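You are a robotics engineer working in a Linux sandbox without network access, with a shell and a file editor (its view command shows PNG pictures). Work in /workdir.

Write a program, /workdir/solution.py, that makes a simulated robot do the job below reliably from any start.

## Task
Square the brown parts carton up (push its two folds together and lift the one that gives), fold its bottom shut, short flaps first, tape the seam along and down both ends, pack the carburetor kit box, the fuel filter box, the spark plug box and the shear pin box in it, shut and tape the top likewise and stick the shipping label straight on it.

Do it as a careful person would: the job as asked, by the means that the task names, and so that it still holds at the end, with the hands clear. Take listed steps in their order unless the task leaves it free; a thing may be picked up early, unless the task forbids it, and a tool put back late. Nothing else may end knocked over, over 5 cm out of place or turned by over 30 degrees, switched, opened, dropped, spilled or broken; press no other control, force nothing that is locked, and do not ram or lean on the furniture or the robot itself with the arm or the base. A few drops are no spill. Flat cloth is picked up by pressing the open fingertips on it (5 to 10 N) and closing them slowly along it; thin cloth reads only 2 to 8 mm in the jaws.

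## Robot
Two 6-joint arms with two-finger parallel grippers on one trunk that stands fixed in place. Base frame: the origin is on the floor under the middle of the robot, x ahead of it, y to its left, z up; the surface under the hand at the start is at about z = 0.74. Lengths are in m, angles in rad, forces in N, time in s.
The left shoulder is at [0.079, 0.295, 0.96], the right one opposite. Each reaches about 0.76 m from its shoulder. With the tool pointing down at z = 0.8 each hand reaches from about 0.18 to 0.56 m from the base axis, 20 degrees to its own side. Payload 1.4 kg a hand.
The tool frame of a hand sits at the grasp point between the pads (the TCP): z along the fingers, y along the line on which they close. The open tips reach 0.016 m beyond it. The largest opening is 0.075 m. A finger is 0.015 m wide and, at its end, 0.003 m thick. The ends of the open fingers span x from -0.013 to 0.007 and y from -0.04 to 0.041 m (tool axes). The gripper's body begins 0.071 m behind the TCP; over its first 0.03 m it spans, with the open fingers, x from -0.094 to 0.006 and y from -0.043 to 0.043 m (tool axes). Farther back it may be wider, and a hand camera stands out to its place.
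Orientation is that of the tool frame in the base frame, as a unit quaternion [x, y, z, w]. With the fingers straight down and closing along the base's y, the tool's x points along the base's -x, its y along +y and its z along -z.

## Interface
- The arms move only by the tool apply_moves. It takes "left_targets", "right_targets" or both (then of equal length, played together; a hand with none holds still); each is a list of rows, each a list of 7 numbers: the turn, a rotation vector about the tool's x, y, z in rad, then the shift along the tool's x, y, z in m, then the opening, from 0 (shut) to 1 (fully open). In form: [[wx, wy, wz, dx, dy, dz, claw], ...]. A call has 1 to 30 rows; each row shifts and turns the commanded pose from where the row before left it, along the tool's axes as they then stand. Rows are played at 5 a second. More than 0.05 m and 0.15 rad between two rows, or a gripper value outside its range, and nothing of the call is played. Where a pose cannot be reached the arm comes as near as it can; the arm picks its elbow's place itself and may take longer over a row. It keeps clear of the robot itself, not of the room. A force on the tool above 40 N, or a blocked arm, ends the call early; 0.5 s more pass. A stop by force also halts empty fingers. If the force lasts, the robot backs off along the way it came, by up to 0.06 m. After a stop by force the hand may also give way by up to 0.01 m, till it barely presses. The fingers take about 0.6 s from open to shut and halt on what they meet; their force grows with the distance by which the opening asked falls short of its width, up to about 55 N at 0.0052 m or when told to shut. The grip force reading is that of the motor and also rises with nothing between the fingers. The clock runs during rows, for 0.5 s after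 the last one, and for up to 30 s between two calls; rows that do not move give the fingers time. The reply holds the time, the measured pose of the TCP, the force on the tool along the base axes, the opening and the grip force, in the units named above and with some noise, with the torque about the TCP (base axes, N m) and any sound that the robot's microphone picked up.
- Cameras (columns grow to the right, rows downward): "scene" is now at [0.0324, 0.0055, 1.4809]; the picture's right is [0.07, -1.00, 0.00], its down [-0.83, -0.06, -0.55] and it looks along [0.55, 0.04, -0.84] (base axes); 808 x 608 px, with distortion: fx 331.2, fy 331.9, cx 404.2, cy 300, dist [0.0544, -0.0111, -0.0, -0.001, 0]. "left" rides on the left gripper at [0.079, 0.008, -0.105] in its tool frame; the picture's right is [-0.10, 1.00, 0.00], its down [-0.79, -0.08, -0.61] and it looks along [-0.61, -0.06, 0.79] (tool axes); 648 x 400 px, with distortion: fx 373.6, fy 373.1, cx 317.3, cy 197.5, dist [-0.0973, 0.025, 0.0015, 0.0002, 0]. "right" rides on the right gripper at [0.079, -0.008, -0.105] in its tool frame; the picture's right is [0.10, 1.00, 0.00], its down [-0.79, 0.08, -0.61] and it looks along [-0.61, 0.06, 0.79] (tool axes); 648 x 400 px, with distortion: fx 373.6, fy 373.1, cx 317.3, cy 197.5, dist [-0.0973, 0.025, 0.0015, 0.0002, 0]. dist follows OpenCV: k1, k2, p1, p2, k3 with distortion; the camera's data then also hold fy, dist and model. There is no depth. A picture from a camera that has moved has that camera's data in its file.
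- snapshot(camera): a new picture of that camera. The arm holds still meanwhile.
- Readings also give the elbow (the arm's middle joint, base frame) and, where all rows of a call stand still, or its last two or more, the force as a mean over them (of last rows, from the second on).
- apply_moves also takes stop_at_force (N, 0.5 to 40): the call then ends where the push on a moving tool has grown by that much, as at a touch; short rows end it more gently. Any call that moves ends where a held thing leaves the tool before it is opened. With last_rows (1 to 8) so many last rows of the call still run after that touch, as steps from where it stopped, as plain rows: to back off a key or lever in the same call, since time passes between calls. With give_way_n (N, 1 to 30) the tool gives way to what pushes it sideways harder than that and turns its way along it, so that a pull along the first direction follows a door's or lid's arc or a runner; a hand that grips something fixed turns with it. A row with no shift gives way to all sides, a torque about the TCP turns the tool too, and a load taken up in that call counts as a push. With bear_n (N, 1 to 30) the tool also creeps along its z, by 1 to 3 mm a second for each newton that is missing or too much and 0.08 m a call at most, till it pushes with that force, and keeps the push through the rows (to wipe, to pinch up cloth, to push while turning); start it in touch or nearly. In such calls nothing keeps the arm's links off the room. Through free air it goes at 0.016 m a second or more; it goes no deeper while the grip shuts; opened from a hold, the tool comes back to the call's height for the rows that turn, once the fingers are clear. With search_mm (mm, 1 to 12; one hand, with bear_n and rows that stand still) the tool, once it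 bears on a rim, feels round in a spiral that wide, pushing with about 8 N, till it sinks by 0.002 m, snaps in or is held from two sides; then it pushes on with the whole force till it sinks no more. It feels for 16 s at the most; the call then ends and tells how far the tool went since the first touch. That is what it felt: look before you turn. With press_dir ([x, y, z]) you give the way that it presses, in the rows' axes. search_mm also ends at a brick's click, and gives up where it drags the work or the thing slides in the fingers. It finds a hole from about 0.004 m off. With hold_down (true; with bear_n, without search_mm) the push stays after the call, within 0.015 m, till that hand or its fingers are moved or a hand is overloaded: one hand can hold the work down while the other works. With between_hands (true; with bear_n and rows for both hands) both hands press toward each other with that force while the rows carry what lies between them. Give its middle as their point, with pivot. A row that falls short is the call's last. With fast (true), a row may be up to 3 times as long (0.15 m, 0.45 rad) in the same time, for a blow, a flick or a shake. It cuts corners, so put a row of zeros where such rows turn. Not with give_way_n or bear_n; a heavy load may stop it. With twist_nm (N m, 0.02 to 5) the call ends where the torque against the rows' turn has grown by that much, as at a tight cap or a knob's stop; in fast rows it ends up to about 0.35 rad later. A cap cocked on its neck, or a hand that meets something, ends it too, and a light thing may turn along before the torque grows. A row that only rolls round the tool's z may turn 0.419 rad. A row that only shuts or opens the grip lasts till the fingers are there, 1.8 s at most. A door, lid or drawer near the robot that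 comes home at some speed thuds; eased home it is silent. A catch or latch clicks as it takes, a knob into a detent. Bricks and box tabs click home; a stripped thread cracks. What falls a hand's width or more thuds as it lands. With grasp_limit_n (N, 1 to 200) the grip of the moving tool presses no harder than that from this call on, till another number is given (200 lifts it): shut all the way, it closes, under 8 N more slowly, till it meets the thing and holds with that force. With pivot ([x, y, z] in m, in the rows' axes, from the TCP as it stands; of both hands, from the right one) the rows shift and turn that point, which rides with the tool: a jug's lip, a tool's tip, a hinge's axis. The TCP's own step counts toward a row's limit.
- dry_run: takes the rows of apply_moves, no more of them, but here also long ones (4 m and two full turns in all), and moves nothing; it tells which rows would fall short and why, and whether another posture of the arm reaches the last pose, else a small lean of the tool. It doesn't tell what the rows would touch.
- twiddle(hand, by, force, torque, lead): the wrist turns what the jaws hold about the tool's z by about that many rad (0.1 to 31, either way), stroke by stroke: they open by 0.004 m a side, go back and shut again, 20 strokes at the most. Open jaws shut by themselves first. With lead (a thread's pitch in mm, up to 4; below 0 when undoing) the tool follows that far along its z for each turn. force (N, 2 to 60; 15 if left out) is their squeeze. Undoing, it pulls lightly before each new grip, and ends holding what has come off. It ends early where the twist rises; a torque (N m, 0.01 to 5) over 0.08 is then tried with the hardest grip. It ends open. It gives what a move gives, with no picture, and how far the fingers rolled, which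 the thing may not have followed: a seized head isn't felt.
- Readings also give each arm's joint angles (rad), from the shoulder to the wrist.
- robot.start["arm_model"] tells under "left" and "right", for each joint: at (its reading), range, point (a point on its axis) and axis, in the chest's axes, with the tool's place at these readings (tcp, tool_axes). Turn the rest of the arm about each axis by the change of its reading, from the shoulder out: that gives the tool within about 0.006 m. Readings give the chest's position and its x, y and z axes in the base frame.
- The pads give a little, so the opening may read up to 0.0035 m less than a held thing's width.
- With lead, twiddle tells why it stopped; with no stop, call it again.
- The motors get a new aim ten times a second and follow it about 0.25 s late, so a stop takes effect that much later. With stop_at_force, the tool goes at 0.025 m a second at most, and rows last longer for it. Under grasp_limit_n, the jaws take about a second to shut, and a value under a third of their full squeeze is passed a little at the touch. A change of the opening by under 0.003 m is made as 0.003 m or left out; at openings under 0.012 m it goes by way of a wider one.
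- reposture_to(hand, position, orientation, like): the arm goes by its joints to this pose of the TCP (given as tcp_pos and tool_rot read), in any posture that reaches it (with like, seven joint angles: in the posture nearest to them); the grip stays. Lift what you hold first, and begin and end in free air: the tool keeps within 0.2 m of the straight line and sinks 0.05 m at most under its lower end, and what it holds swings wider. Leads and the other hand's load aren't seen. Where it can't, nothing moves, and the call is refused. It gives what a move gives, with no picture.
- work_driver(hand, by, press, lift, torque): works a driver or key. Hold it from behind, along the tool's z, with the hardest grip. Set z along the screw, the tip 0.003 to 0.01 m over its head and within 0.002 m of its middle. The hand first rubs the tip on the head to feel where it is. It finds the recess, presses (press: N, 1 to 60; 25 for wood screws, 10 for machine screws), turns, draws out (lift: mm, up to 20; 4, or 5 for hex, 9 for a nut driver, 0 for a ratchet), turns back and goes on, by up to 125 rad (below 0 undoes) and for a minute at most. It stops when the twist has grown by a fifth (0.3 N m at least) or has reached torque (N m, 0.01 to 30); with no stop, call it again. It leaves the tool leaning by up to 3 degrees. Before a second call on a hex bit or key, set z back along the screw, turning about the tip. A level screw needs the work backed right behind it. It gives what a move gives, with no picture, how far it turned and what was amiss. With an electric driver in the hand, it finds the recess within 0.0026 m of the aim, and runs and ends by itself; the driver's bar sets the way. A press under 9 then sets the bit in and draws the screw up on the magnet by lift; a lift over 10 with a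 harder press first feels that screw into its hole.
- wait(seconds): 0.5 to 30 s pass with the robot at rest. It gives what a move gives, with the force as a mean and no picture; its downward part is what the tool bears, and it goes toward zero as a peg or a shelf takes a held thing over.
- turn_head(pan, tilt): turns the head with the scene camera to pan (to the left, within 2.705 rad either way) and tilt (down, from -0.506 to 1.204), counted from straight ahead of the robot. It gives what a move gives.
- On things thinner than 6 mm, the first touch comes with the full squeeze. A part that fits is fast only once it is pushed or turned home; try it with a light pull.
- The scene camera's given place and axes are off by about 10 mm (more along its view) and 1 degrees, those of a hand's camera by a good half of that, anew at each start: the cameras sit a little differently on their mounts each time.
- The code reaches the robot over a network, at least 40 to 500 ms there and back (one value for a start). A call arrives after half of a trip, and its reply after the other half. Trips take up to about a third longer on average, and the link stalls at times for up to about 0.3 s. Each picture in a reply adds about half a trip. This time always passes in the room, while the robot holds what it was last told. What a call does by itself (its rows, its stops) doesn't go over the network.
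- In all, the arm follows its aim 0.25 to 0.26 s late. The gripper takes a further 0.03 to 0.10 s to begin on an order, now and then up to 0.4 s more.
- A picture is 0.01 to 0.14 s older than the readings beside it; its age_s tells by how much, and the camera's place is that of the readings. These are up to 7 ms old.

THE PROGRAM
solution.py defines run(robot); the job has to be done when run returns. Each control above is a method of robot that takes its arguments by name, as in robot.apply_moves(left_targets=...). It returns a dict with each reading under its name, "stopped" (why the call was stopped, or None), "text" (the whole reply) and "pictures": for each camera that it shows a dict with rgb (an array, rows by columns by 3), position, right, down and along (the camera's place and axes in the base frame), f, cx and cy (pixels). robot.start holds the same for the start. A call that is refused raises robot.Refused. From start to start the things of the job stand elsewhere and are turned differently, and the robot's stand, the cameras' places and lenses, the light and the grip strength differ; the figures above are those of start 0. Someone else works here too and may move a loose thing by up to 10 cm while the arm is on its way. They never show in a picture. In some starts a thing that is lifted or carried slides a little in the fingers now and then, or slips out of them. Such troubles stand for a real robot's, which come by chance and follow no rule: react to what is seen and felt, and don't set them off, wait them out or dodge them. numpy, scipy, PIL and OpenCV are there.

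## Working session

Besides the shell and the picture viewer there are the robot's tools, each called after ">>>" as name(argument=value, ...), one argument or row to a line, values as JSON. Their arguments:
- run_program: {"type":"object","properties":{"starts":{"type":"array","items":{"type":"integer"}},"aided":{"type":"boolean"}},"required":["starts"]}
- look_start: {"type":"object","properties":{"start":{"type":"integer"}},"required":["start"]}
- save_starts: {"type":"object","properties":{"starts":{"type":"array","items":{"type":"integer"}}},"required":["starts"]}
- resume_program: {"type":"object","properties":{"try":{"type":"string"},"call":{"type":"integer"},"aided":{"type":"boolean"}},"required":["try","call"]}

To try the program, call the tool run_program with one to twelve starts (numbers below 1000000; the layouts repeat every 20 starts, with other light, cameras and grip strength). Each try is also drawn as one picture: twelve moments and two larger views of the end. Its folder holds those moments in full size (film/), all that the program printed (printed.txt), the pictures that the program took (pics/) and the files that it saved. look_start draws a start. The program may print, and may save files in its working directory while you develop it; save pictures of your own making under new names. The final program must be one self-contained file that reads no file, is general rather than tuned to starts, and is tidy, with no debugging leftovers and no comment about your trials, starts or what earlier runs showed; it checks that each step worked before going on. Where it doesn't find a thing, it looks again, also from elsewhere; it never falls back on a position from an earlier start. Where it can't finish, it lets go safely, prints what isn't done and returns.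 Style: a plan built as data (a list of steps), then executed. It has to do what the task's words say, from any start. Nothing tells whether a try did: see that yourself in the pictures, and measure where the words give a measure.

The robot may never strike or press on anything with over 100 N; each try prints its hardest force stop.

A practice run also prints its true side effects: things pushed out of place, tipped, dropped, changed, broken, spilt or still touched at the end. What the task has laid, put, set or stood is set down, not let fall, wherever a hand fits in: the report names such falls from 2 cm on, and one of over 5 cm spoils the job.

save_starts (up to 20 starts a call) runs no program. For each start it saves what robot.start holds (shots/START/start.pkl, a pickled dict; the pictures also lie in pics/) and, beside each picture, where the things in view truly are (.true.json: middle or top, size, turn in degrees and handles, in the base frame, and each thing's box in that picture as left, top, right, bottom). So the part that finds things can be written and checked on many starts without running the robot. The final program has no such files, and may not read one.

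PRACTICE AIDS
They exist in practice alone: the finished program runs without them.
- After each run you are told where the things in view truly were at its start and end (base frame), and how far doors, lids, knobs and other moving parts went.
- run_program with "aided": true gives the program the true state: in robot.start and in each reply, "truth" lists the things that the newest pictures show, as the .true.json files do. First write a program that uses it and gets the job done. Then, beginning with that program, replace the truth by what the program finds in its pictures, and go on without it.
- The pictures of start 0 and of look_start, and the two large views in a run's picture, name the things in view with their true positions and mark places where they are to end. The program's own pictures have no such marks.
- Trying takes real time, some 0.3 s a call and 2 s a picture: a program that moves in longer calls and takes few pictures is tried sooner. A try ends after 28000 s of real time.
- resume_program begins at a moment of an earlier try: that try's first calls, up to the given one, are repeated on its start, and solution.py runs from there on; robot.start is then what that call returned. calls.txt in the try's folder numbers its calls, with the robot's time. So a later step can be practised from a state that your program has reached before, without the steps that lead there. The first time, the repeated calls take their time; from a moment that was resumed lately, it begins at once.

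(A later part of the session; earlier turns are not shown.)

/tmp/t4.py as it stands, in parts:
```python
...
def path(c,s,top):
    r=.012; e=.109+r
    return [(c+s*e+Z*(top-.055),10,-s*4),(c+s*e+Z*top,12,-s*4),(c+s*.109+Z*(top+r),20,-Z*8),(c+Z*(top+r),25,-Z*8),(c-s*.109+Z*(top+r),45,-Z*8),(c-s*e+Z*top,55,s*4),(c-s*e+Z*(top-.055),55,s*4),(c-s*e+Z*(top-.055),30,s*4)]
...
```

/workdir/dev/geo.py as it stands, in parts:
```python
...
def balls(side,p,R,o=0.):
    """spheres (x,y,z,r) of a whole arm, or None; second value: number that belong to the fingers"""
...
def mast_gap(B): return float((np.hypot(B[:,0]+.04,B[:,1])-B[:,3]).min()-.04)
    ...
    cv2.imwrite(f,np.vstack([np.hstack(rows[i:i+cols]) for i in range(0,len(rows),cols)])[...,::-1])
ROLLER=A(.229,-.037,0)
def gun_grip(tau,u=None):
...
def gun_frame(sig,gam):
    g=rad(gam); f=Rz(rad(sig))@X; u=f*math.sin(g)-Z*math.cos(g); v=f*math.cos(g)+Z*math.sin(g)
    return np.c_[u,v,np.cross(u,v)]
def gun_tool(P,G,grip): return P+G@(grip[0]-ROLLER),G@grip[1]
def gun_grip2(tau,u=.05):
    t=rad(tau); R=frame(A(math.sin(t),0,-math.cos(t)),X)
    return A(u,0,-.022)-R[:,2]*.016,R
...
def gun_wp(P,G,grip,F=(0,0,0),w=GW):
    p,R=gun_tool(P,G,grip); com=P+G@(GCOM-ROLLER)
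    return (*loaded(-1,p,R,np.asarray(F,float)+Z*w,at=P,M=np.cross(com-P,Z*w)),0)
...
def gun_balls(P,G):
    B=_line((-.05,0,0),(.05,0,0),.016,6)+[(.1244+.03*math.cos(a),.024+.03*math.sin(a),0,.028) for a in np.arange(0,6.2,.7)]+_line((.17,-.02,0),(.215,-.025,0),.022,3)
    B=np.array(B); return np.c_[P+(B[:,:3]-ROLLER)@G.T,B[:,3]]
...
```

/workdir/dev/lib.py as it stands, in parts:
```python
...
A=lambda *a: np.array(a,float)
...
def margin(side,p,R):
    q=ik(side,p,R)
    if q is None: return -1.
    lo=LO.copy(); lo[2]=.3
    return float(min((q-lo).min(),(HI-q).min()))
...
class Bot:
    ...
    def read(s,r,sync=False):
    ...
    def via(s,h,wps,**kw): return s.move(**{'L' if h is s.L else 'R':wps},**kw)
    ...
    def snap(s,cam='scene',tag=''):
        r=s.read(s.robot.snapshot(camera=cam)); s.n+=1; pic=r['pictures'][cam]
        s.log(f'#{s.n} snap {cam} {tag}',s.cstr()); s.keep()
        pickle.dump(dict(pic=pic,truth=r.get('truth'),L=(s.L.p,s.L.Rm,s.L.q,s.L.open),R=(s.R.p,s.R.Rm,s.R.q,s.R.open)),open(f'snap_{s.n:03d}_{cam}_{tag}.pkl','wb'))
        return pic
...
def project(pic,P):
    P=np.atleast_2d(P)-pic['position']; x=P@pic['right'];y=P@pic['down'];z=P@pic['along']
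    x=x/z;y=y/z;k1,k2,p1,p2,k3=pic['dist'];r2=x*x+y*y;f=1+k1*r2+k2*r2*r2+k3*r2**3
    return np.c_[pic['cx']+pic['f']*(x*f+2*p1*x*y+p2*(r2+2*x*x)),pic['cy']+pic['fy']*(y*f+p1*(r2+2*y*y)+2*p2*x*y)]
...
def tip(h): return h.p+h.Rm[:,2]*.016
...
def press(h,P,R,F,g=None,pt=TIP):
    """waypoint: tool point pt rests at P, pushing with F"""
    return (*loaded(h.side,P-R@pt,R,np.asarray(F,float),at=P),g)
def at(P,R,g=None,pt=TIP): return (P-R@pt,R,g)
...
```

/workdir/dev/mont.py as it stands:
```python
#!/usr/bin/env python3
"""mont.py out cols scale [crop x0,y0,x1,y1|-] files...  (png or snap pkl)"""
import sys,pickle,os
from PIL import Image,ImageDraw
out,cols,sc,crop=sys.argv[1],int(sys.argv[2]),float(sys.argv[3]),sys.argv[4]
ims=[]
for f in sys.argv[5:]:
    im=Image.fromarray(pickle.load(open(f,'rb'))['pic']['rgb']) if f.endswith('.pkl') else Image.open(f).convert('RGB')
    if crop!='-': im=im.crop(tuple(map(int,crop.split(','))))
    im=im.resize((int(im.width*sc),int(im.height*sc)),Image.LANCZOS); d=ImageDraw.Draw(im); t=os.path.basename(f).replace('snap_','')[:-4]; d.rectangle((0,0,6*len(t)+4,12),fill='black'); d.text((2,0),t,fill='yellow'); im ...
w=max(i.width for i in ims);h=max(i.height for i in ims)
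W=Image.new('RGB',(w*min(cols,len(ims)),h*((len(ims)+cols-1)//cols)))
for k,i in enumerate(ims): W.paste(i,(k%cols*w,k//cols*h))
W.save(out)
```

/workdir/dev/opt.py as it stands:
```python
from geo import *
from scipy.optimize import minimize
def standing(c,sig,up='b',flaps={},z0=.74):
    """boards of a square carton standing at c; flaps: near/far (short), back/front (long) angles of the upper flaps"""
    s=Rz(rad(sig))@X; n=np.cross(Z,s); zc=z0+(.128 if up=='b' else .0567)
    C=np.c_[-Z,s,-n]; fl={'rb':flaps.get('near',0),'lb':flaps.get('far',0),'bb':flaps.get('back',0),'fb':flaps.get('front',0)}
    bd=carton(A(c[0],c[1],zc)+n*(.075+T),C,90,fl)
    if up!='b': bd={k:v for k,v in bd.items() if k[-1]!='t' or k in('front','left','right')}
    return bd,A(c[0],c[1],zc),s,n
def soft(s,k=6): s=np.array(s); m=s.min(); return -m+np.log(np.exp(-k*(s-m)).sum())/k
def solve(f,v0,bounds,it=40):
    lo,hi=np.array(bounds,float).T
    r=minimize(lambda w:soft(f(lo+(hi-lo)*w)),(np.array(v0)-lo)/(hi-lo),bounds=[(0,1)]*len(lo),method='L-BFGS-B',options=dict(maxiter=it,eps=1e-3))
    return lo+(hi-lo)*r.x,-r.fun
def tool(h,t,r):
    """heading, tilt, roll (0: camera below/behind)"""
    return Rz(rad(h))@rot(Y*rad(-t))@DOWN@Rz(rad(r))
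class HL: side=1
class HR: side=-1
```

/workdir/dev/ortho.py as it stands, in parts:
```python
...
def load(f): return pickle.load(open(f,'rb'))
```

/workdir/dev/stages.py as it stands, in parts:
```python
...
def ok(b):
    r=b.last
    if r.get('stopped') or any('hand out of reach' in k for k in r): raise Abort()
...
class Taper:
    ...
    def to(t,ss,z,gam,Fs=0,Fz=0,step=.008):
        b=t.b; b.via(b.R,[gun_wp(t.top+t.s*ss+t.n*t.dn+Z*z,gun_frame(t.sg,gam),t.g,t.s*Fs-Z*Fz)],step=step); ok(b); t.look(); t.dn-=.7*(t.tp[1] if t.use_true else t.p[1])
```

>>> resume_program(
  try="051_start8",
  call=162,
  aided=true,
)

```text
start 8: the program ran to its end; ended at 270 s after 19 calls; force stops 0; side effects: parcel gun is still touched; parcel is still touched; parcel front bottom is still touched; picture: runs/052_start8/film.png
truly, at the start (base frame, m): brown parts carton middle [0.43, 0.015, 0.742], turned -90.0 degrees; carburetor kit box middle [0.516, 0.378, 0.757], turned -5.0 degrees; brown parts carton inside top [0.383, 0.015, 0.818], turned -90.0 degrees; fuel filter box middle [0.53, 0.284, 0.761], turned -42.0 degrees; spark plug box middle [0.313, 0.286, 0.753], turned 172.0 degrees; shear pin box middle [0.327, 0.404, 0.755], turned -26.0 degrees; shipping label middle [0.6, -0.305, 0.815], turned -90.0 degrees; brown parts carton back bottom flap middle [0.339, -0.135, 0.751], turned to 0.0 degrees (shut 90.0, open 0.0); brown parts carton front bottom flap middle [0.339, 0.015, 0.742], turned to 0.0 degrees (shut 90.0, open 0.0); brown parts carton left bottom flap middle [0.343, 0.045, 0.748], turned to 0.0 degrees (shut 90.0, open 0.0); brown parts carton back wall middle [0.43, -0.135, 0.751], turned to 178.0 degrees (shut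 90.0, open 0.0); brown parts carton left wall middle [0.43, 0.045, 0.748], turned to 2.0 degrees (shut 90.0, open 0.0); brown parts carton left top flap middle [0.517, 0.045, 0.748], turned to 0.0 degrees (shut 90.0, open 0.0); brown parts carton back top flap middle [0.521, -0.135, 0.751], turned to 0.0 degrees (shut 90.0, open 0.0); brown parts carton front top flap middle [0.521, 0.015, 0.742], turned to 0.0 degrees (shut 90.0, open 0.0)
truly, at the end (base frame, m): brown parts carton middle [0.419, 0.017, 0.869], turned 143.0 degrees; carburetor kit box middle [0.516, 0.378, 0.757], turned -5.0 degrees; brown parts carton inside top [0.372, -0.044, 0.916], turned 143.0 degrees; fuel filter box middle [0.53, 0.284, 0.761], turned -42.0 degrees; spark plug box middle [0.313, 0.286, 0.753], turned 172.0 degrees; shear pin box middle [0.327, 0.404, 0.755], turned -26.0 degrees; shipping label middle [0.6, -0.305, 0.815], turned -90.0 degrees; brown parts carton front top flap middle [0.419, 0.018, 0.778], turned to -1.5 degrees (shut 90.0, open 0.0); red tape gun middle [0.218, 0.069, 1.062], turned -36.0 degrees; brown parts carton front bottom flap middle [0.396, -0.013, 0.922], turned to 90.3 degrees (shut 90.0, open 0.0); brown parts carton left bottom flap middle [0.425, -0.082, 0.918], turned to 90.0 degrees (shut 90.0, open 0.0); brown parts carton right bottom flap middle [0.314, -0.002, 0.918], turned to 90.1 degrees (shut 90.0, open 0.0); brown parts carton back bottom flap middle [0.344, -0.071, 0.922], turned to 90.2 degrees (shut 90.0, open 0.0); brown parts carton right top flap middle [0.285, 0.022, 0.782], turned to 0.8 degrees (shut 90.0, open 0.0); brown parts carton right wall middle [0.284, 0.022, 0.869], turned to 87.5 degrees (shut 90.0, open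 0.0); brown parts carton back top flap middle [0.322, -0.1, 0.778], turned to 2.2 degrees (shut 90.0, open 0.0)
truly, parts that move: brown parts carton back bottom flap turns from 90 (shut) to 0 (open) degrees: 0 at the start, 0 to 90.3 on the way, 90.2 at the end; brown parts carton front bottom flap turns from 90 (shut) to 0 (open) degrees: 0 at the start, 0 to 90.3 on the way, 90.3 at the end; brown parts carton left bottom flap turns from 90 (shut) to 0 (open) degrees: 0 at the start, 0 to 90 on the way, 90 at the end; brown parts carton back wall turns from 90 (shut) to 0 (open) degrees: 178 at the start, 92.5 to 178 on the way, 92.5 at the end; brown parts carton left wall turns from 90 (shut) to 0 (open) degrees: 2 at the start, 2 to 87.5 on the way, 87.5 at the end; brown parts carton left top flap turns from 90 (shut) to 0 (open) degrees: 0 at the start, 0 to 0 on the way, 0 at the end; brown parts carton back top flap turns from 90 (shut) to 0 (open) degrees: 0 at the start, 0 to 2.3 on the way, 2.2 at the end; brown parts carton front top flap turns from 90 (shut) to 0 (open) degrees: 0 at the start, -1.6 to 3.1 on the way, -1.5 at the end
```

```bash
cd /workdir; dev/see 40 3 0.55 | cut -c1-150; grep -h 'reach' runs/052_start8/log.txt | cut -c1-400
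```

```text
resumed /workdir/runs/051_start8/state.pkl 250.7 250.7 0.0006
#1 snap right  C[421,22,869]y144t90 bbf90 fbf90 ftf2.5 rbf90 rw87
    roller [-105.   -3.   21.] true [-83.   3.  12.] gam 39 roll 1 0 dn 0 c [0. 0. 0.] 0
#2  L 487,-6,877 e-1,-2,-1 F-2,0,-1 o0 R 271,61,1114 e-3,0,-11 F1,3,1 o22  heard: rip | C[421,19,869]y143t90 bbf90 fbf90 rbf90 rw87
#3  L 464,14,827 e26,-19,28 F7,-4,5 o0   | C[419,17,869]y143t90 bbf90 btf2.3 fbf90 ftf-1.6 rbf90 rw87
#4 snap scene  C[419,17,869]y143t90 bbf90 fbf90 ftf-1.6 lbf90 rbf90 rw87
#5 snap right  C[419,17,869]y143t90 bbf90 fbf90 ftf-1.6 lbf90 rbf90 rw87
    roller [-52.  19.  22.] true [-35.  26.  11.] gam 40 roll 0 -1 dn 0 c [0. 0. 0.] 0
#6  R 238,58,1098 e1,-1,-1 F2,1,-1 o22   | C[419,17,869]y143t90 bbf90 fbf90 ftf-1.6 lbf90 rbf90 rw87
    roller [-57.  -5.  18.] true [-36.   5.  10.] gam 46 roll 0 -1 dn -8 c [0. 0. 0.] 0
#7  R 225,60,1096 e1,-4,2 F1,0,1 o22   | C[419,17,869]y143t90 bbf90 fbf90 ftf-1.6 lbf90 rbf90 rw87
    roller [-69. -11.  17.] true [-48.  -2.  10.] gam 47 roll 0 -1 dn -11 c [0. 0. 0.] 0
#8  R 221,63,1094 e3,-7,0 F0,-6,-3 o22   | C[419,17,869]y143t90 bbf90 fbf90 ftf-1.6 lbf90 rbf90 rw87
    roller [-71. -12.  16.] true [-48.  -2.  11.] gam 48 roll 0 -1 dn -10 c [0. 0. 0.] 0
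#9  R 217,68,1092 e4,-8,-1 F1,-4,-2 o22   | C[419,17,869]y143t90 bbf90 fbf90 ftf-1.6 lbf90 rbf90 rw87
    roller [-75. -12.  16.] true [-52.  -3.  10.] gam 48 roll 0 -1 dn -9 c [0. 0. 0.] 0
#10  R 212,74,1091 e4,-9,-1 F2,-4,0 o22  heard: rip | C[419,17,869]y143t90 bbf90 fbf90 ftf-1.6 lbf90 rbf90 rw87
    roller [-82. -11.  16.] true [-58.  -1.  11.] gam 49 roll 0 0 dn -7 c [0. 0. 0.] 0
#11  R 206,79,1092 e5,-9,-1 F2,-4,-2 o22   | C[419,17,869]y143t90 bbf90 fbf90 ftf-1.6 lbf90 rbf90 rw87
    roller [-90. -10.  16.] true [-66.  -1.  10.] gam 49 roll 0 0 dn -6 c [0. 0. 0.] 0
#12  R 200,85,1092 e4,-9,-1 F1,-4,-2 o22  heard: rip | C[419,17,869]y143t90 bbf90 fbf90 ftf-1.6 lbf90 rbf90 rw88
    roller [-99.  -9.  16.] true [-76.   1.   9.] gam 48 roll 0 -1 dn -5 c [0. 0. 0.] 0
#13  R 194,90,1092 e5,-8,-1 F1,-5,-2 o22   | C[419,17,869]y143t90 bbf90 fbf90 ftf-1.6 lbf90 rbf90 rw88
    roller [-107.   -8.   15.] true [-84.   0.   9.] gam 48 roll 0 -1 dn -5 c [0. 0. 0.] 0
#14  R 187,94,1091 e4,-8,-1 F2,-4,-1 o22   | C[419,17,869]y143t90 bbf90 fbf90 ftf-1.6 lbf90 rbf90 rw88
    roller [-115.   -9.   15.] true [-92.   1.   9.] gam 48 roll 0 -1 dn -6 c [0. 0. 0.] 0
#15  R 180,98,1092 e4,-8,-1 F2,-3,-2 o22  heard: rip | C[419,17,869]y143t90 bbf90 fbf90 ftf-1.6 lbf90 rbf90 rw88
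    roller [-123.  -10.   15.] true [-100.   -1.    9.] gam 48 roll 0 -1 dn -6 c [0. 0. 0.] 0
#16  R 174,104,1091 e5,-8,-2 F2,-4,-2 o22   | C[419,17,869]y143t90 bbf90 fbf90 lbf90 rbf90 rw88
    roller [-131.   -9.   15.] true [-108.    2.    9.] gam 49 roll 0 -1 dn -6 c [0. 0. 0.] 0
#17  R 168,108,1091 e6,-8,-1 F2,-4,-3 o22   | C[419,17,869]y143t90 bbf90 fbf90 lbf90 rbf90 rw88
    roller [-139.   -9.   15.] true [-115.    2.    9.] gam 48 roll 0 -1 dn -7 c [0. 0. 0.] 0
#18  R 168,108,1091 e13,-12,-1 F1,-4,-2 o22  right hand out of reach, approached as far as the arm can: row 1 (row 1: the arm would meet the robot's b
#19 snap scene  C[419,17,869]y143t90 bbf90 fbf90 lbf90 lw88 rbf90 rw88
#18  R 168,108,1091 e13,-12,-1 F1,-4,-2 o22  right hand out of reach, approached as far as the arm can: row 1 (row 1: the arm would meet the robot's body; short by 0.004 m and 0.0 rad) | C[419,17,869]y143t90 bbf90 fbf90 lbf90 rbf90 rw88
```

View /workdir/pics/a.png

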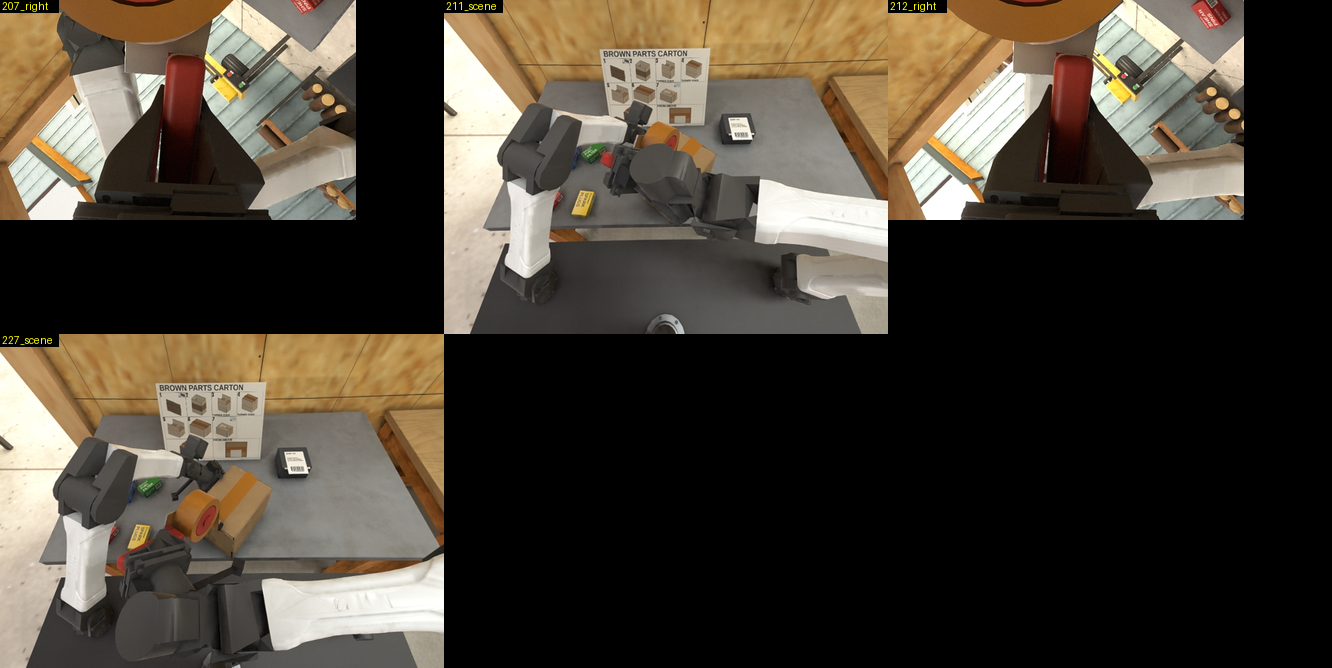

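```bash
cd /workdir; python3 - <<'E'
s=open('dev/geo.py').read()
s=s.replace("ROLLER=A(.229,-.037,0)","ROLLER=A(.231,-.032,0)")
open('dev/geo.py','w').write(s)
E
cat > solution.py <<'E'
import sys; sys.path.insert(0,'/workdir/dev')
from stages import *
def run(robot):
    b=Bot(robot); L,R=b.L,b.R
    try:
        g=gun_grip2(20); b.snap('right'); T=Taper(b,g); T.use_true=True; s,n=T.s,T.n; s0=T.p[0]
        for z in (.035,.05,.07,.1): T.to(s0,z,12)
        b.snap('scene')
        b.via(R,[gun_wp(A(.42,-.3,1.0),gun_frame(-50,25),g)]); ok(b); b.snap('scene')
        RL=tool(T.sg,45,0); P=T.top-s*.109-Z*.07
        b.via(L,[at(P-s*.04+n*.1+Z*.12,RL,1),at(P-s*.04+Z*.09,RL,1),at(P-s*.025+Z*.02,RL,1)]); ok(b); b.snap('left')
        b.via(L,[at(P+s*.05+n*.008,RL,1)],step=.01); ok(b)
        b.via(L,[at(P+s*.02+Z*.01,RL,1),at(P+Z*.12,RL,1)]); b.snap('scene'); b.snap('right')
        T=Taper(b,g); T.use_true=True; T.dn=-.008; s,n=T.s,T.n
        P=T.top+n*.035+s*.06; RL=tool(-70,55,0)
        b.via(L,[at(P+n*.03+Z*.06,RL,0),at(P+Z*.02,RL,0)]); ok(b)
        b.via(L,[press(L,P,RL,(0,0,-6),0),press(L,P,RL,(0,0,-12),0)],step=.012); ok(b); P=tip(L)
        T.to(-.09,.07,48,step=.03); T.to(-.09,.02,48,0,5)
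        z0=T.p[2]; ss=T.p[0]
        while T.p[2]>z0-.012 and ss>-.17:
            ss-=.008; T.to(ss,T.p[2],48,0,5)
        b.via(L,[press(L,P,RL,A(0,0,-12)-s*3,0)],step=.012); ok(b); b.snap('scene')
        T.to(T.p[0],T.p[2],48,5,0); s1=T.p[0]
        for z in (-.015,-.03,-.045): T.to(s1,z,48,6,1)
        b.snap('scene')
        for k in (40,32,24): T.to(s1,-.045,k,5,0)
        b.snap('scene')
        T.to(s1-.03,-.045,30,0,0); T.to(s1-.04,.06,20); b.snap('scene')
        b.via(R,[gun_wp(A(.36,-.3,1.0),gun_frame(-50,25),g)]); ok(b); b.snap('scene')
    except Abort: b.snap('scene')
E
```

```text
(no output)
```

>>> resume_program(
  try="050_start8",
  call=157,
  aided=true,
)

```text
start 8: the program ran to its end; ended at 295 s after 40 calls; force stops 0; side effects: parcel front bottom is still touched; parcel gun is still touched; picture: runs/053_start8/film.png
truly, at the start (base frame, m): brown parts carton middle [0.43, 0.015, 0.742], turned -90.0 degrees; carburetor kit box middle [0.516, 0.378, 0.757], turned -5.0 degrees; brown parts carton inside top [0.383, 0.015, 0.818], turned -90.0 degrees; fuel filter box middle [0.53, 0.284, 0.761], turned -42.0 degrees; spark plug box middle [0.313, 0.286, 0.753], turned 172.0 degrees; shear pin box middle [0.327, 0.404, 0.755], turned -26.0 degrees; shipping label middle [0.6, -0.305, 0.815], turned -90.0 degrees; brown parts carton back bottom flap middle [0.339, -0.135, 0.751], turned to 0.0 degrees (shut 90.0, open 0.0); brown parts carton front bottom flap middle [0.339, 0.015, 0.742], turned to 0.0 degrees (shut 90.0, open 0.0); brown parts carton left bottom flap middle [0.343, 0.045, 0.748], turned to 0.0 degrees (shut 90.0, open 0.0); brown parts carton back wall middle [0.43, -0.135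, 0.751], turned to 178.0 degrees (shut 90.0, open 0.0); brown parts carton left wall middle [0.43, 0.045, 0.748], turned to 2.0 degrees (shut 90.0, open 0.0); brown parts carton left top flap middle [0.517, 0.045, 0.748], turned to 0.0 degrees (shut 90.0, open 0.0); brown parts carton back top flap middle [0.521, -0.135, 0.751], turned to 0.0 degrees (shut 90.0, open 0.0); brown parts carton front top flap middle [0.521, 0.015, 0.742], turned to 0.0 degrees (shut 90.0, open 0.0)
truly, at the end (base frame, m): brown parts carton middle [0.454, -0.035, 0.869], turned 162.0 degrees; carburetor kit box middle [0.516, 0.378, 0.757], turned -5.0 degrees; brown parts carton inside top [0.43, -0.109, 0.916], turned 162.0 degrees; fuel filter box middle [0.53, 0.284, 0.761], turned -42.0 degrees; spark plug box middle [0.313, 0.286, 0.753], turned 172.0 degrees; shear pin box middle [0.327, 0.404, 0.755], turned -26.0 degrees; shipping label middle [0.6, -0.305, 0.815], turned -90.0 degrees; brown parts carton front bottom flap middle [0.442, -0.072, 0.922], turned to 90.3 degrees (shut 90.0, open 0.0); brown parts carton left bottom flap middle [0.493, -0.127, 0.918], turned to 90.0 degrees (shut 90.0, open 0.0); red tape gun middle [0.353, -0.289, 1.129], turned -48.0 degrees; brown parts carton back bottom flap middle [0.412, -0.143, 0.922], turned to 90.2 degrees (shut 90.0, open 0.0); brown parts carton right bottom flap middle [0.361, -0.088, 0.918], turned to 90.1 degrees (shut 90.0, open 0.0); brown parts carton back wall middle [0.4, -0.18, 0.869], turned to 92.6 degrees (shut 90.0, open 0.0); brown parts carton front top flap middle [0.453, -0.036, 0.778], turned to 0.9 degrees (shut 90.0, open 0.0); brown parts carton right wall middle [0.325, -0.075, 0.869], turned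 to 87.4 degrees (shut 90.0, open 0.0); brown parts carton back top flap middle [0.4, -0.179, 0.778], turned to 0.7 degrees (shut 90.0, open 0.0)
truly, parts that move: brown parts carton back bottom flap turns from 90 (shut) to 0 (open) degrees: 0 at the start, 0 to 90.3 on the way, 90.2 at the end; brown parts carton front bottom flap turns from 90 (shut) to 0 (open) degrees: 0 at the start, 0 to 90.3 on the way, 90.3 at the end; brown parts carton left bottom flap turns from 90 (shut) to 0 (open) degrees: 0 at the start, 0 to 90 on the way, 90 at the end; brown parts carton back wall turns from 90 (shut) to 0 (open) degrees: 178 at the start, 92.6 to 178 on the way, 92.6 at the end; brown parts carton left wall turns from 90 (shut) to 0 (open) degrees: 2 at the start, 2 to 2 on the way, 2 at the end; brown parts carton left top flap turns from 90 (shut) to 0 (open) degrees: 0 at the start, 0 to 0 on the way, 0 at the end; brown parts carton back top flap turns from 90 (shut) to 0 (open) degrees: 0 at the start, 0 to 0.7 on the way, 0.7 at the end; brown parts carton front top flap turns from 90 (shut) to 0 (open) degrees: 0 at the start, 0 to 3.1 on the way, 0.9 at the end
```

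```bash
cd /workdir; cat > dev/lg <<'E'
#!/bin/bash
# lg [n] : compact tail of the last log (state string only when it changes)
D=$(/workdir/dev/last); grep -v felt $D/log.txt | python3 -c "
import sys
last=None;out=[]
for l in sys.stdin:
    l=l.rstrip()
    if l.startswith('    ') and out: out[-1]+=' >'+l.strip(); continue
    a,_,c=l.rpartition('|') if '|' in l else (l,'','')
    if ' snap ' in l and not c: i=l.find('C['); a,c=(l[:i],l[i:]) if i>0 else (l,'')
    c=c.strip(); out.append(' '.join(a.split())+(' | '+c if c and c!=last else '')); last=c or last
print('\n'.join(x[:${2:-210}] for x in out[-${1:-30}:]))"
E
chmod +x dev/lg; dev/lg 45 | sed 's/bbf90//;s/fbf90//;s/lbf90//;s/rbf90//' ; python3 dev/mont.py pics/a.png 4 1.1 270,170,570,440 $(ls runs/053_start8/pics/*scene.png | sort -V | tail -8)
```

```text
resumed /workdir/runs/051_start8/state.pkl 242.3 242.3 0.0
#1 snap right | C[421,23,869]y144t90   ftf3.1  rw87 >roller [-107.    3.   29.] true [-92.   1.  14.] gam 11 roll 0 0 dn 0 c [0. 0. 0.] 0
#2 R 286,33,1152 e-4,-6,-36 F0,2,-2 o22 | C[421,22,869]y144t90   ftf2.1  rw87 >roller [-107.    1.   37.] true [-95.  -2.  20.] gam 12 roll -1 0 dn 0 c [-0. -1.  0.] 0
#3 R 285,35,1171 e-4,-5,-33 F-1,-3,-9 o22 >roller [-108.    5.   56.] true [-95.   3.  39.] gam 11 roll -1 -1 dn 1 c [-0. -1.  0.] 0
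#4 R 284,34,1189 e-4,-4,-34 F-1,-3,-8 o22 >roller [-108.    2.   74.] true [-96.   0.  57.] gam 11 roll -1 -1 dn 0 c [-0. -1.  0.] 0
#5 R 284,33,1219 e-4,-3,-33 F-1,-3,-9 o22 >roller [-108.    2.  104.] true [-94.  -2.  87.] gam 12 roll -1 -1 dn -1 c [-0. -1.  0.] 0
#6 snap scene | C[421,22,869]y144t90   ftf2.1   rw87
#7 R 392,-257,1188 e-7,0,-32 F1,1,0 o22 heard: snap
#8 snap scene
#9 L 258,42,894 e2,-6,7 F-1,0,3 o75 | C[421,22,869]y144t90   ftf2.1  rw87
#10 snap left
#11 L 320,8,870 e-1,-2,2 F-3,3,0 o75 | C[463,-8,869]y146t90    rw87
#12 L 278,29,983 e2,-4,-4 F1,-2,-1 o75 | C[463,-8,869]y146t90     rw87
#13 snap scene
#14 snap right >roller [ 130. -189.   79.] true [ 132. -184.   66.] gam 24 roll 0 -2 dn 0 c [0. 0. 0.] 0
#15 L 487,-64,968 e5,-2,13 F0,0,2 o0
#16 L 486,-66,946 e47,-43,98 F-2,1,12 o0
#17 R 244,42,1142 e-5,-2,-31 F1,-2,-4 o22 >roller [-91. -11.  66.] true [-73.  -5.  56.] gam 48 roll 0 0 dn -8 c [0. 0. 0.] 0
#18 R 245,48,1098 e0,-3,4 F-1,1,2 o22 heard: rip >roller [-96.  -4.  20.] true [-79.   6.  13.] gam 46 roll 0 -2 dn -5 c [0. 0. 0.] 0
#19 R 234,51,1095 e3,-4,1 F1,-1,-2 o22 >roller [-104.   -8.   19.] true [-83.  -1.  13.] gam 47 roll 0 -1 dn -9 c [0. 0. 0.] 0
#20 R 229,53,1093 e3,-7,0 F2,-4,-2 o22 >roller [-108.  -11.   19.] true [-87.  -3.  13.] gam 48 roll 0 -1 dn -8 c [0. 0. 0.] 0
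#21 R 225,58,1092 e5,-9,-1 F1,-3,-2 o22 heard: rip >roller [-112.  -10.   18.] true [-90.  -1.  13.] gam 49 roll 0 -1 dn -6 c [0. 0. 0.] 0
#22 R 218,64,1092 e5,-8,-1 F1,-4,-2 o22 >roller [-121.   -9.   18.] true [-100.   -0.   13.] gam 49 roll 0 -1 dn -5 c [0. 0. 0.] 0
#23 R 211,69,1092 e3,-7,-1 F2,-2,0 o22 >roller [-131.   -8.   18.] true [-110.    1.   12.] gam 48 roll 0 -1 dn -4 c [0. 0. 0.] 0
#24 R 199,78,1075 e-1,-3,-18 F1,-1,-5 o22 >roller [-153.  -10.   -4.] true [-132.   -2.  -13.] gam 46 roll 2 1 dn -5 c [0. 0. 0.] 0
#25 L 476,-64,947 e48,-43,94 F-4,3,12 o0
#26 snap scene
#27 R 203,73,1075 e-14,14,-13 F-1,1,-2 o22 | C[459,-15,869]y150t90     rw87 >roller [-135.  -15.    5.] true [-123.   13.   -2.] gam 50 roll 1 0 dn -4 c [ 6. -8.  0.] 4
#28 R 208,58,1053 e-21,21,-18 F-6,5,-3 o22 heard: rip | C[455,-29,869]y159t90     rw87 >roller [-122.  -26.  -15.] true [-124.   35.  -23.] gam 51 roll 2 1 dn -13 c [ 22. -21.   0.] 13
#29 R 198,38,1037 e-16,21,-17 F-2,5,-2 o22 heard: rip | C[455,-31,869]y160t90     rw87 >roller [-117.  -49.  -29.] true [-126.   14.  -37.] gam 52 roll 3 2 dn -38 c [ 25. -22.   0.] 14
#30 R 194,26,1021 e-14,17,-17 F-3,4,-2 o22 | C[454,-35,869]y162t90     rw87 >roller [-111.  -64.  -43.] true [-125.    8.  -49.] gam 53 roll 3 2 dn -47 c [ 29. -25.   0.] 16
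#31 snap scene
#32 R 208,7,1038 e-14,9,-22 F-4,2,-6 o22 heard: snap >roller [-107.  -71.  -42.] true [-125.   -2.  -52.] gam 45 roll 2 1 dn -53 c [ 29. -25.   0.] 16
#33 R 228,-3,1053 e-16,10,-24 F-5,2,-5 o22 >roller [-110.  -64.  -42.] true [-129.    3.  -55.] gam 36 roll 1 0 dn -51 c [ 29. -25.   0.] 16
#34 R 249,-15,1068 e-18,10,-24 F-5,2,-4 o22 >roller [-112.  -57.  -37.] true [-130.    8.  -51.] gam 28 roll 0 -1 dn -53 c [ 29. -25.   0.] 16
#35 snap scene
#36 R 198,12,1056 e-4,-8,-29 F1,-3,-6 o22 >roller [-163.  -64.  -48.] true [-178.   15.  -62.] gam 30 roll 1 0 dn -59 c [ 29. -26.   0.] 16
#37 R 210,-5,1176 e-4,-2,-27 F-2,-2,-10 o22 >roller [-176.  -67.   63.] true [-196.   12.   47.] gam 20 roll -1 -1 dn -69 c [ 29. -26.   0.] 16
#38 snap scene
#39 R 333,-258,1180 e-6,0,-37 F0,3,-6 o22
#40 snap scene
```

View /workdir/pics/a.png

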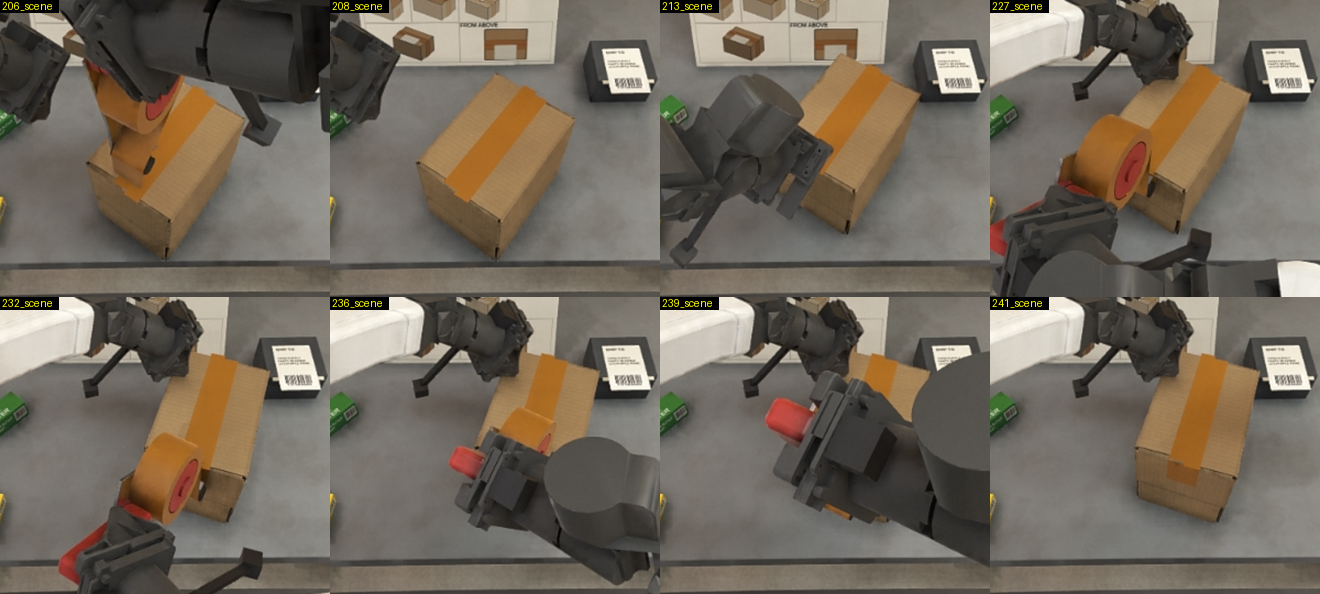

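```bash
cd /workdir
cat dev/ortho.py; cat > /tmp/c.py <<'E'
import sys; sys.path.insert(0,'/workdir/dev')
from lib import *
ims=[]
for i in range(20):
    pic=pickle.load(open(f'shots/{i}/start.pkl','rb'))['pictures']['scene']
    k=.005; xs=np.arange(.9,.05,-k); ys=np.arange(.75,-.75,-k)
    P=np.stack([*np.meshgrid(xs,ys,indexing='ij'),np.full((len(xs),len(ys)),.74)],-1).reshape(-1,3)
    uv=project(pic,P).reshape(len(xs),len(ys),2).astype(np.float32)
    im=cv2.remap(pic['rgb'],uv[...,0],uv[...,1],cv2.INTER_LINEAR)
    for x in (.3,.55): im[int((.9-x)/k),::3]=(255,0,255)
    for y in (0,-.3,-.6,.3): im[::3,int((.75-y)/k)]=(0,255,255)
    cv2.putText(im,str(i),(3,16),0,.6,(255,0,0),2); ims.append(im)
cv2.imwrite('pics/a.png',np.vstack([np.hstack(ims[i:i+5]) for i in range(0,20,5)])[...,::-1])
E
python3 /tmp/c.py
```

```text
#!/usr/bin/env python3
import sys; sys.path.insert(0,'/workdir/dev')
from lib import *
def ortho(pic,c,half,z,res=.0005,grid=.02):
    """top view: up = +x, left = +y"""
    nx,ny=int(2*half[0]/res),int(2*half[1]/res)
    xs=c[0]+half[0]-res*np.arange(nx); ys=c[1]+half[1]-res*np.arange(ny)
    P=np.stack(np.broadcast_arrays(xs[:,None],ys[None,:],z),-1).reshape(-1,3)
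    uv=project(pic,P).reshape(nx,ny,2).astype(np.float32)
    im=cv2.remap(pic['rgb'],uv[...,0],uv[...,1],cv2.INTER_CUBIC)
    if grid:
        o=im.copy()
        for x in np.arange(math.ceil(xs[-1]/grid),xs[0]/grid)*grid:
            r=int(round((xs[0]-x)/res)); cv2.line(o,(0,r),(ny,r),(0,255,255),1)
        for y in np.arange(math.ceil(ys[-1]/grid),ys[0]/grid)*grid:
            r=int(round((ys[0]-y)/res)); cv2.line(o,(r,0),(r,nx),(0,255,255),1)
        im=cv2.addWeighted(im,.7,o,.3,0)
        for x in np.arange(math.ceil(xs[-1]/grid),xs[0]/grid)*grid: cv2.putText(im,f'{x:.2f}',(0,int((xs[0]-x)/res)),0,.35,(255,255,0),1)
        for y in np.arange(math.ceil(ys[-1]/grid),ys[0]/grid)*grid: cv2.putText(im,f'{y:.2f}',(int((ys[0]-y)/res)-15,10),0,.3,(255,255,0),1)
    return im
def save(im,f): cv2.imwrite(f,im[...,::-1])
def load(f): return pickle.load(open(f,'rb'))
```

View /workdir/pics/a.png

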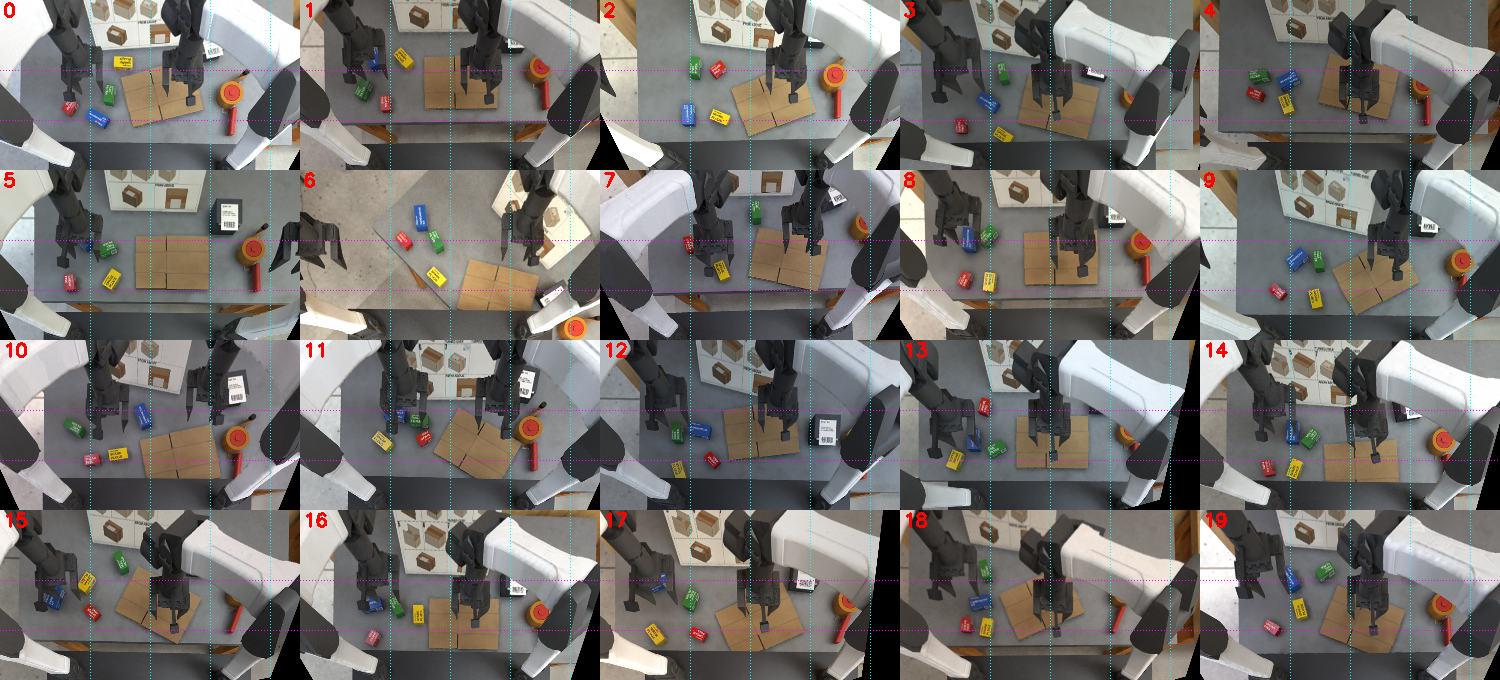

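```bash
cd /workdir; cat > /tmp/c.py <<'E'
import json,glob
for i in range(20):
    T={}
    for f in glob.glob(f'shots/{i}/pics/*.true.json'):
        for t in json.load(open(f))['things']: T[t['name']]=t
    f=lambda n,k='centre':('%4d,%4d,%4d'%(T[n][k][0]*1e3,T[n][k][1]*1e3,T[n]['yaw']) if n in T else '      ?       ')
    print('%2d'%i,'C',f('brown parts carton'),'lab',f('shipping label'),'gun',f('red tape gun'),'|',*[f(n+' box') for n in('carburetor kit','fuel filter','spark plug','shear pin')],sep='  ')
E
python3 /tmp/c.py
```

```text
 0  C   413,  27, -75  lab   621,-263, -75  gun   379,-373,  -5  |   301, 264,  61   413, 206, 171   573, 145,  87   355, 400, 145
 1  C   480,  15, -90  lab   650,-305, -90  gun   489,-441,   2  |   596, 358,-162   438, 406, -26   590, 214,-137   374, 302,-178
 2  C   359, -49, -71  lab   666,-315, -95  gun   433,-410,  -2  |   316, 298, 180   542, 258,  -8   300, 145,-114   535, 149, -52
 3  C   380,  39,-104  lab   514,-214,-105  gun        ?         |   379, 309,  57   516, 230,-168   216, 236,-124   267, 447,   1
 4  C   486,  32,-103  lab        ?         gun   424,-353,   1  |   486, 302, 117   503, 441, -79   370, 311,-159   416, 464,  71
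 5  C   430, -35, -90  lab   600,-355, -90  gun   439,-491,   2  |   529, 322,-129   480, 202, 113   340, 181, -32   321, 377,-175
 6  C        ?         lab   223,-471,-147  gun        ?         |   629, 150,   6   513,  75,-151   345,  72,-134   519, 231,-135
 7  C   458,-125,-104  lab   706,-412, -69  gun        ?         |   542, 147,-168   665, -44,-176   385, 133,-159   520, 288,  14
 8  C   430,  15, -90  lab   600,-305, -90  gun        ?         |   516, 378,  -5   530, 284, -42   313, 286, 172   327, 404, -26
 9  C   348, -61, -62  lab   609,-359, -93  gun        ?         |   454, 253, -48   443, 149,-173   263, 163,-167   296, 345,  51
10  C   272, -85, -78  lab   565,-389, -80  gun   328,-419,  -6  |   481,  24,  22   421, 347,  62   300, 142, -81   273, 265, -81
11  C   373, -58,-119  lab   595,-313,-100  gun   379,-370,   2  |   488, 278,  83   453, 157, -93   355, 337,-129   375, 135, 122
12  C   422,  19, -82  lab   392,-353, -91  gun        ?         |   422, 247,-101   404, 355,   0   221, 347,-162   278, 185,  44
13  C   380,  65, -90  lab   550,-255, -90  gun        ?         |   384, 374,-177   339, 259, -61   286, 465, 158   547, 320, -17
14  C   248,  19, -87  lab   518,-277, -79  gun        ?         |   417, 276,  -2   386, 189, 143   242, 265, -20   244, 393,-167
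15  C   458,  30,-116  lab   598,-238, -91  gun        ?         |   443, 468, -20   617, 147,  27   519, 317, 148   373, 285,  50
16  C   330,  15, -90  lab   500,-305, -90  gun        ?         |   411, 402, -75   400, 277,-153   368, 169,   2   245, 395, 153
17  C   295,  29, -66  lab   501,-236, -96  gun        ?         |   510, 436, -66   420, 282, 158   259, 451,-143   262, 249,  65
18  C   420, 105, -67  lab   698,-182,-110  gun   437,-354, -23  |   447, 335, -79   600, 307,  14   323, 305, -12   336, 403,  -5
19  C   365,  19,-112  lab   589,-340, -80  gun   365,-438,   2  |   542, 295,-149   574, 125, 122   400, 248,  15   310, 384,-123
```

```bash
cd /workdir; cat > /tmp/c.py <<'E'
import sys; sys.path.insert(0,'/workdir/dev')
from stages import *
def Rset(cx,cy,sg,tau,zt,gn=52):
    s=Rz(rad(sg))@X; top=A(cx,cy,zt); g=gun_grip2(tau); out=[];m=[];ms=[]
    for ss,z,gam,F in ((-.09,.02,30,-Z*6),(-.12,.02,gn,-Z*6),(-.14,-.045,gn,s*6),(-.14,-.045,35,s*6),(-.165,-.045,gn,s*0)):
        P=top+s*ss+Z*z; G=gun_frame(sg,gam); w=gun_tool(P,G,g); wl=gun_wp(P,G,g,F)[:2]; m+=[margin(-1,*w),margin(-1,*wl)]
        B=balls(-1,*w,.022)[0]; Bl=balls(-1,*wl,.022)[0]; ms+=[mast_gap(B),mast_gap(Bl)]
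        out.append(np.vstack([B,gun_balls(P,G)])); out.append(Bl)
    return np.vstack(out)[::2],min(m),min(ms)
for tau,sg,cx,cy in ((10,-38,.40,-.02),(10,-38,.41,-.04),(10,-45,.40,-.02),(10,-32,.42,-.02),(0,-38,.40,-.02),(0,-45,.39,-.02)):
    RB,m,ms=Rset(cx,cy,sg,tau,.926); s=Rz(rad(sg))@X; n=np.cross(Z,s); top=A(cx,cy,.926); res=[]
    for ss in (.03,.06):
      for h in (-60,-75,-90,-100):
        for t in (35,45,55,62):
            Rm=tool(h,t,0); P=top+s*ss; w=at(P,Rm)[:2]; m0=margin(1,*w)
            if m0<.1: continue
            wl=press(HL,P,Rm,A(0,0,-12)-s*6)[:2]; m1=margin(1,*wl)
            if m1<.1: continue
            B=balls(1,*w,.075)[0]; Bl=balls(1,*wl,.075)[0]
            res.append((round(gap(B,RB)*1e3),round(gap(Bl,RB)*1e3),ss,h,t,round(min(m0,m1),2),round(np.linalg.norm(wl[0]-w[0])*1e3)))
    res.sort(key=lambda r:-min(r[0],r[1]+10)); print(tau,sg,cx,cy,f'm{m:.2f} mast{ms*1e3:.0f}',res[:4])
E
python3 /tmp/c.py
```

```text
10 -38 0.4 -0.02 m0.61 mast3 [(4, 7, 0.06, -100, 62, 0.54, 97), (3, 0, 0.03, -75, 62, 0.89, 125), (3, 4, 0.03, -100, 62, 0.53, 94), (2, 0, 0.03, -90, 62, 0.65, 105)]
10 -38 0.41 -0.04 m0.64 mast13 [(14, 14, 0.03, -100, 62, 0.55, 97), (14, 16, 0.06, -100, 62, 0.55, 101), (13, 13, 0.03, -90, 62, 0.67, 109), (12, 9, 0.03, -90, 55, 0.77, 109)]
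10 -45 0.4 -0.02 m0.52 mast16 [(-17, -26, 0.03, -75, 62, 0.89, 125), (-20, -29, 0.03, -75, 55, 0.97, 124), (-29, -38, 0.03, -60, 55, 1.01, 137), (-29, -36, 0.03, -90, 62, 0.65, 106)]
10 -32 0.42 -0.02 m0.71 mast16 [(37, 37, 0.06, -100, 62, 0.52, 96), (34, 33, 0.06, -100, 55, 0.46, 96), (32, 32, 0.06, -90, 62, 0.63, 108), (30, 27, 0.06, -75, 62, 0.86, 128)]
0 -38 0.4 -0.02 m0.50 mast16 [(4, 7, 0.06, -100, 62, 0.54, 97), (3, 0, 0.03, -75, 62, 0.89, 125), (3, 4, 0.03, -100, 62, 0.53, 94), (2, 0, 0.03, -90, 62, 0.65, 105)]
0 -45 0.39 -0.02 m0.57 mast15 [(-20, -29, 0.03, -75, 62, 0.91, 125), (-23, -32, 0.03, -75, 55, 0.98, 124), (-28, -38, 0.03, -60, 55, 0.97, 137), (-31, -37, 0.03, -60, 62, 0.83, 142)]
```

```bash
cd /workdir; python3 - <<'E'
import sys; sys.path.insert(0,'/workdir/dev')
from lib import *
pic=pickle.load(open('runs/053_start8/snap_008_scene_.pkl','rb'))['pic']; im=pic['rgb']
hsv=cv2.cvtColor(im,cv2.COLOR_RGB2HSV); m=((hsv[...,1]<70)&(hsv[...,2]>170)).astype(np.uint8); m[:60]=0; m[260:]=0; m[:,:270]=0; m[:,495:]=0
m=cv2.morphologyEx(m,cv2.MORPH_CLOSE,np.ones((9,9))); c=max(cv2.findContours(m,0,1)[0],key=cv2.contourArea); print(cv2.approxPolyDP(cv2.convexHull(c),6,True).reshape(-1,2))
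cv2.imwrite('pics/a.png',cv2.resize(im[60:330,240:640,::-1],None,fx=2.5,fy=2.5,interpolation=cv2.INTER_CUBIC))
E
```

```text
[[483  88]
 [471 227]
 [330 229]
 [298 193]
 [284  90]]
```

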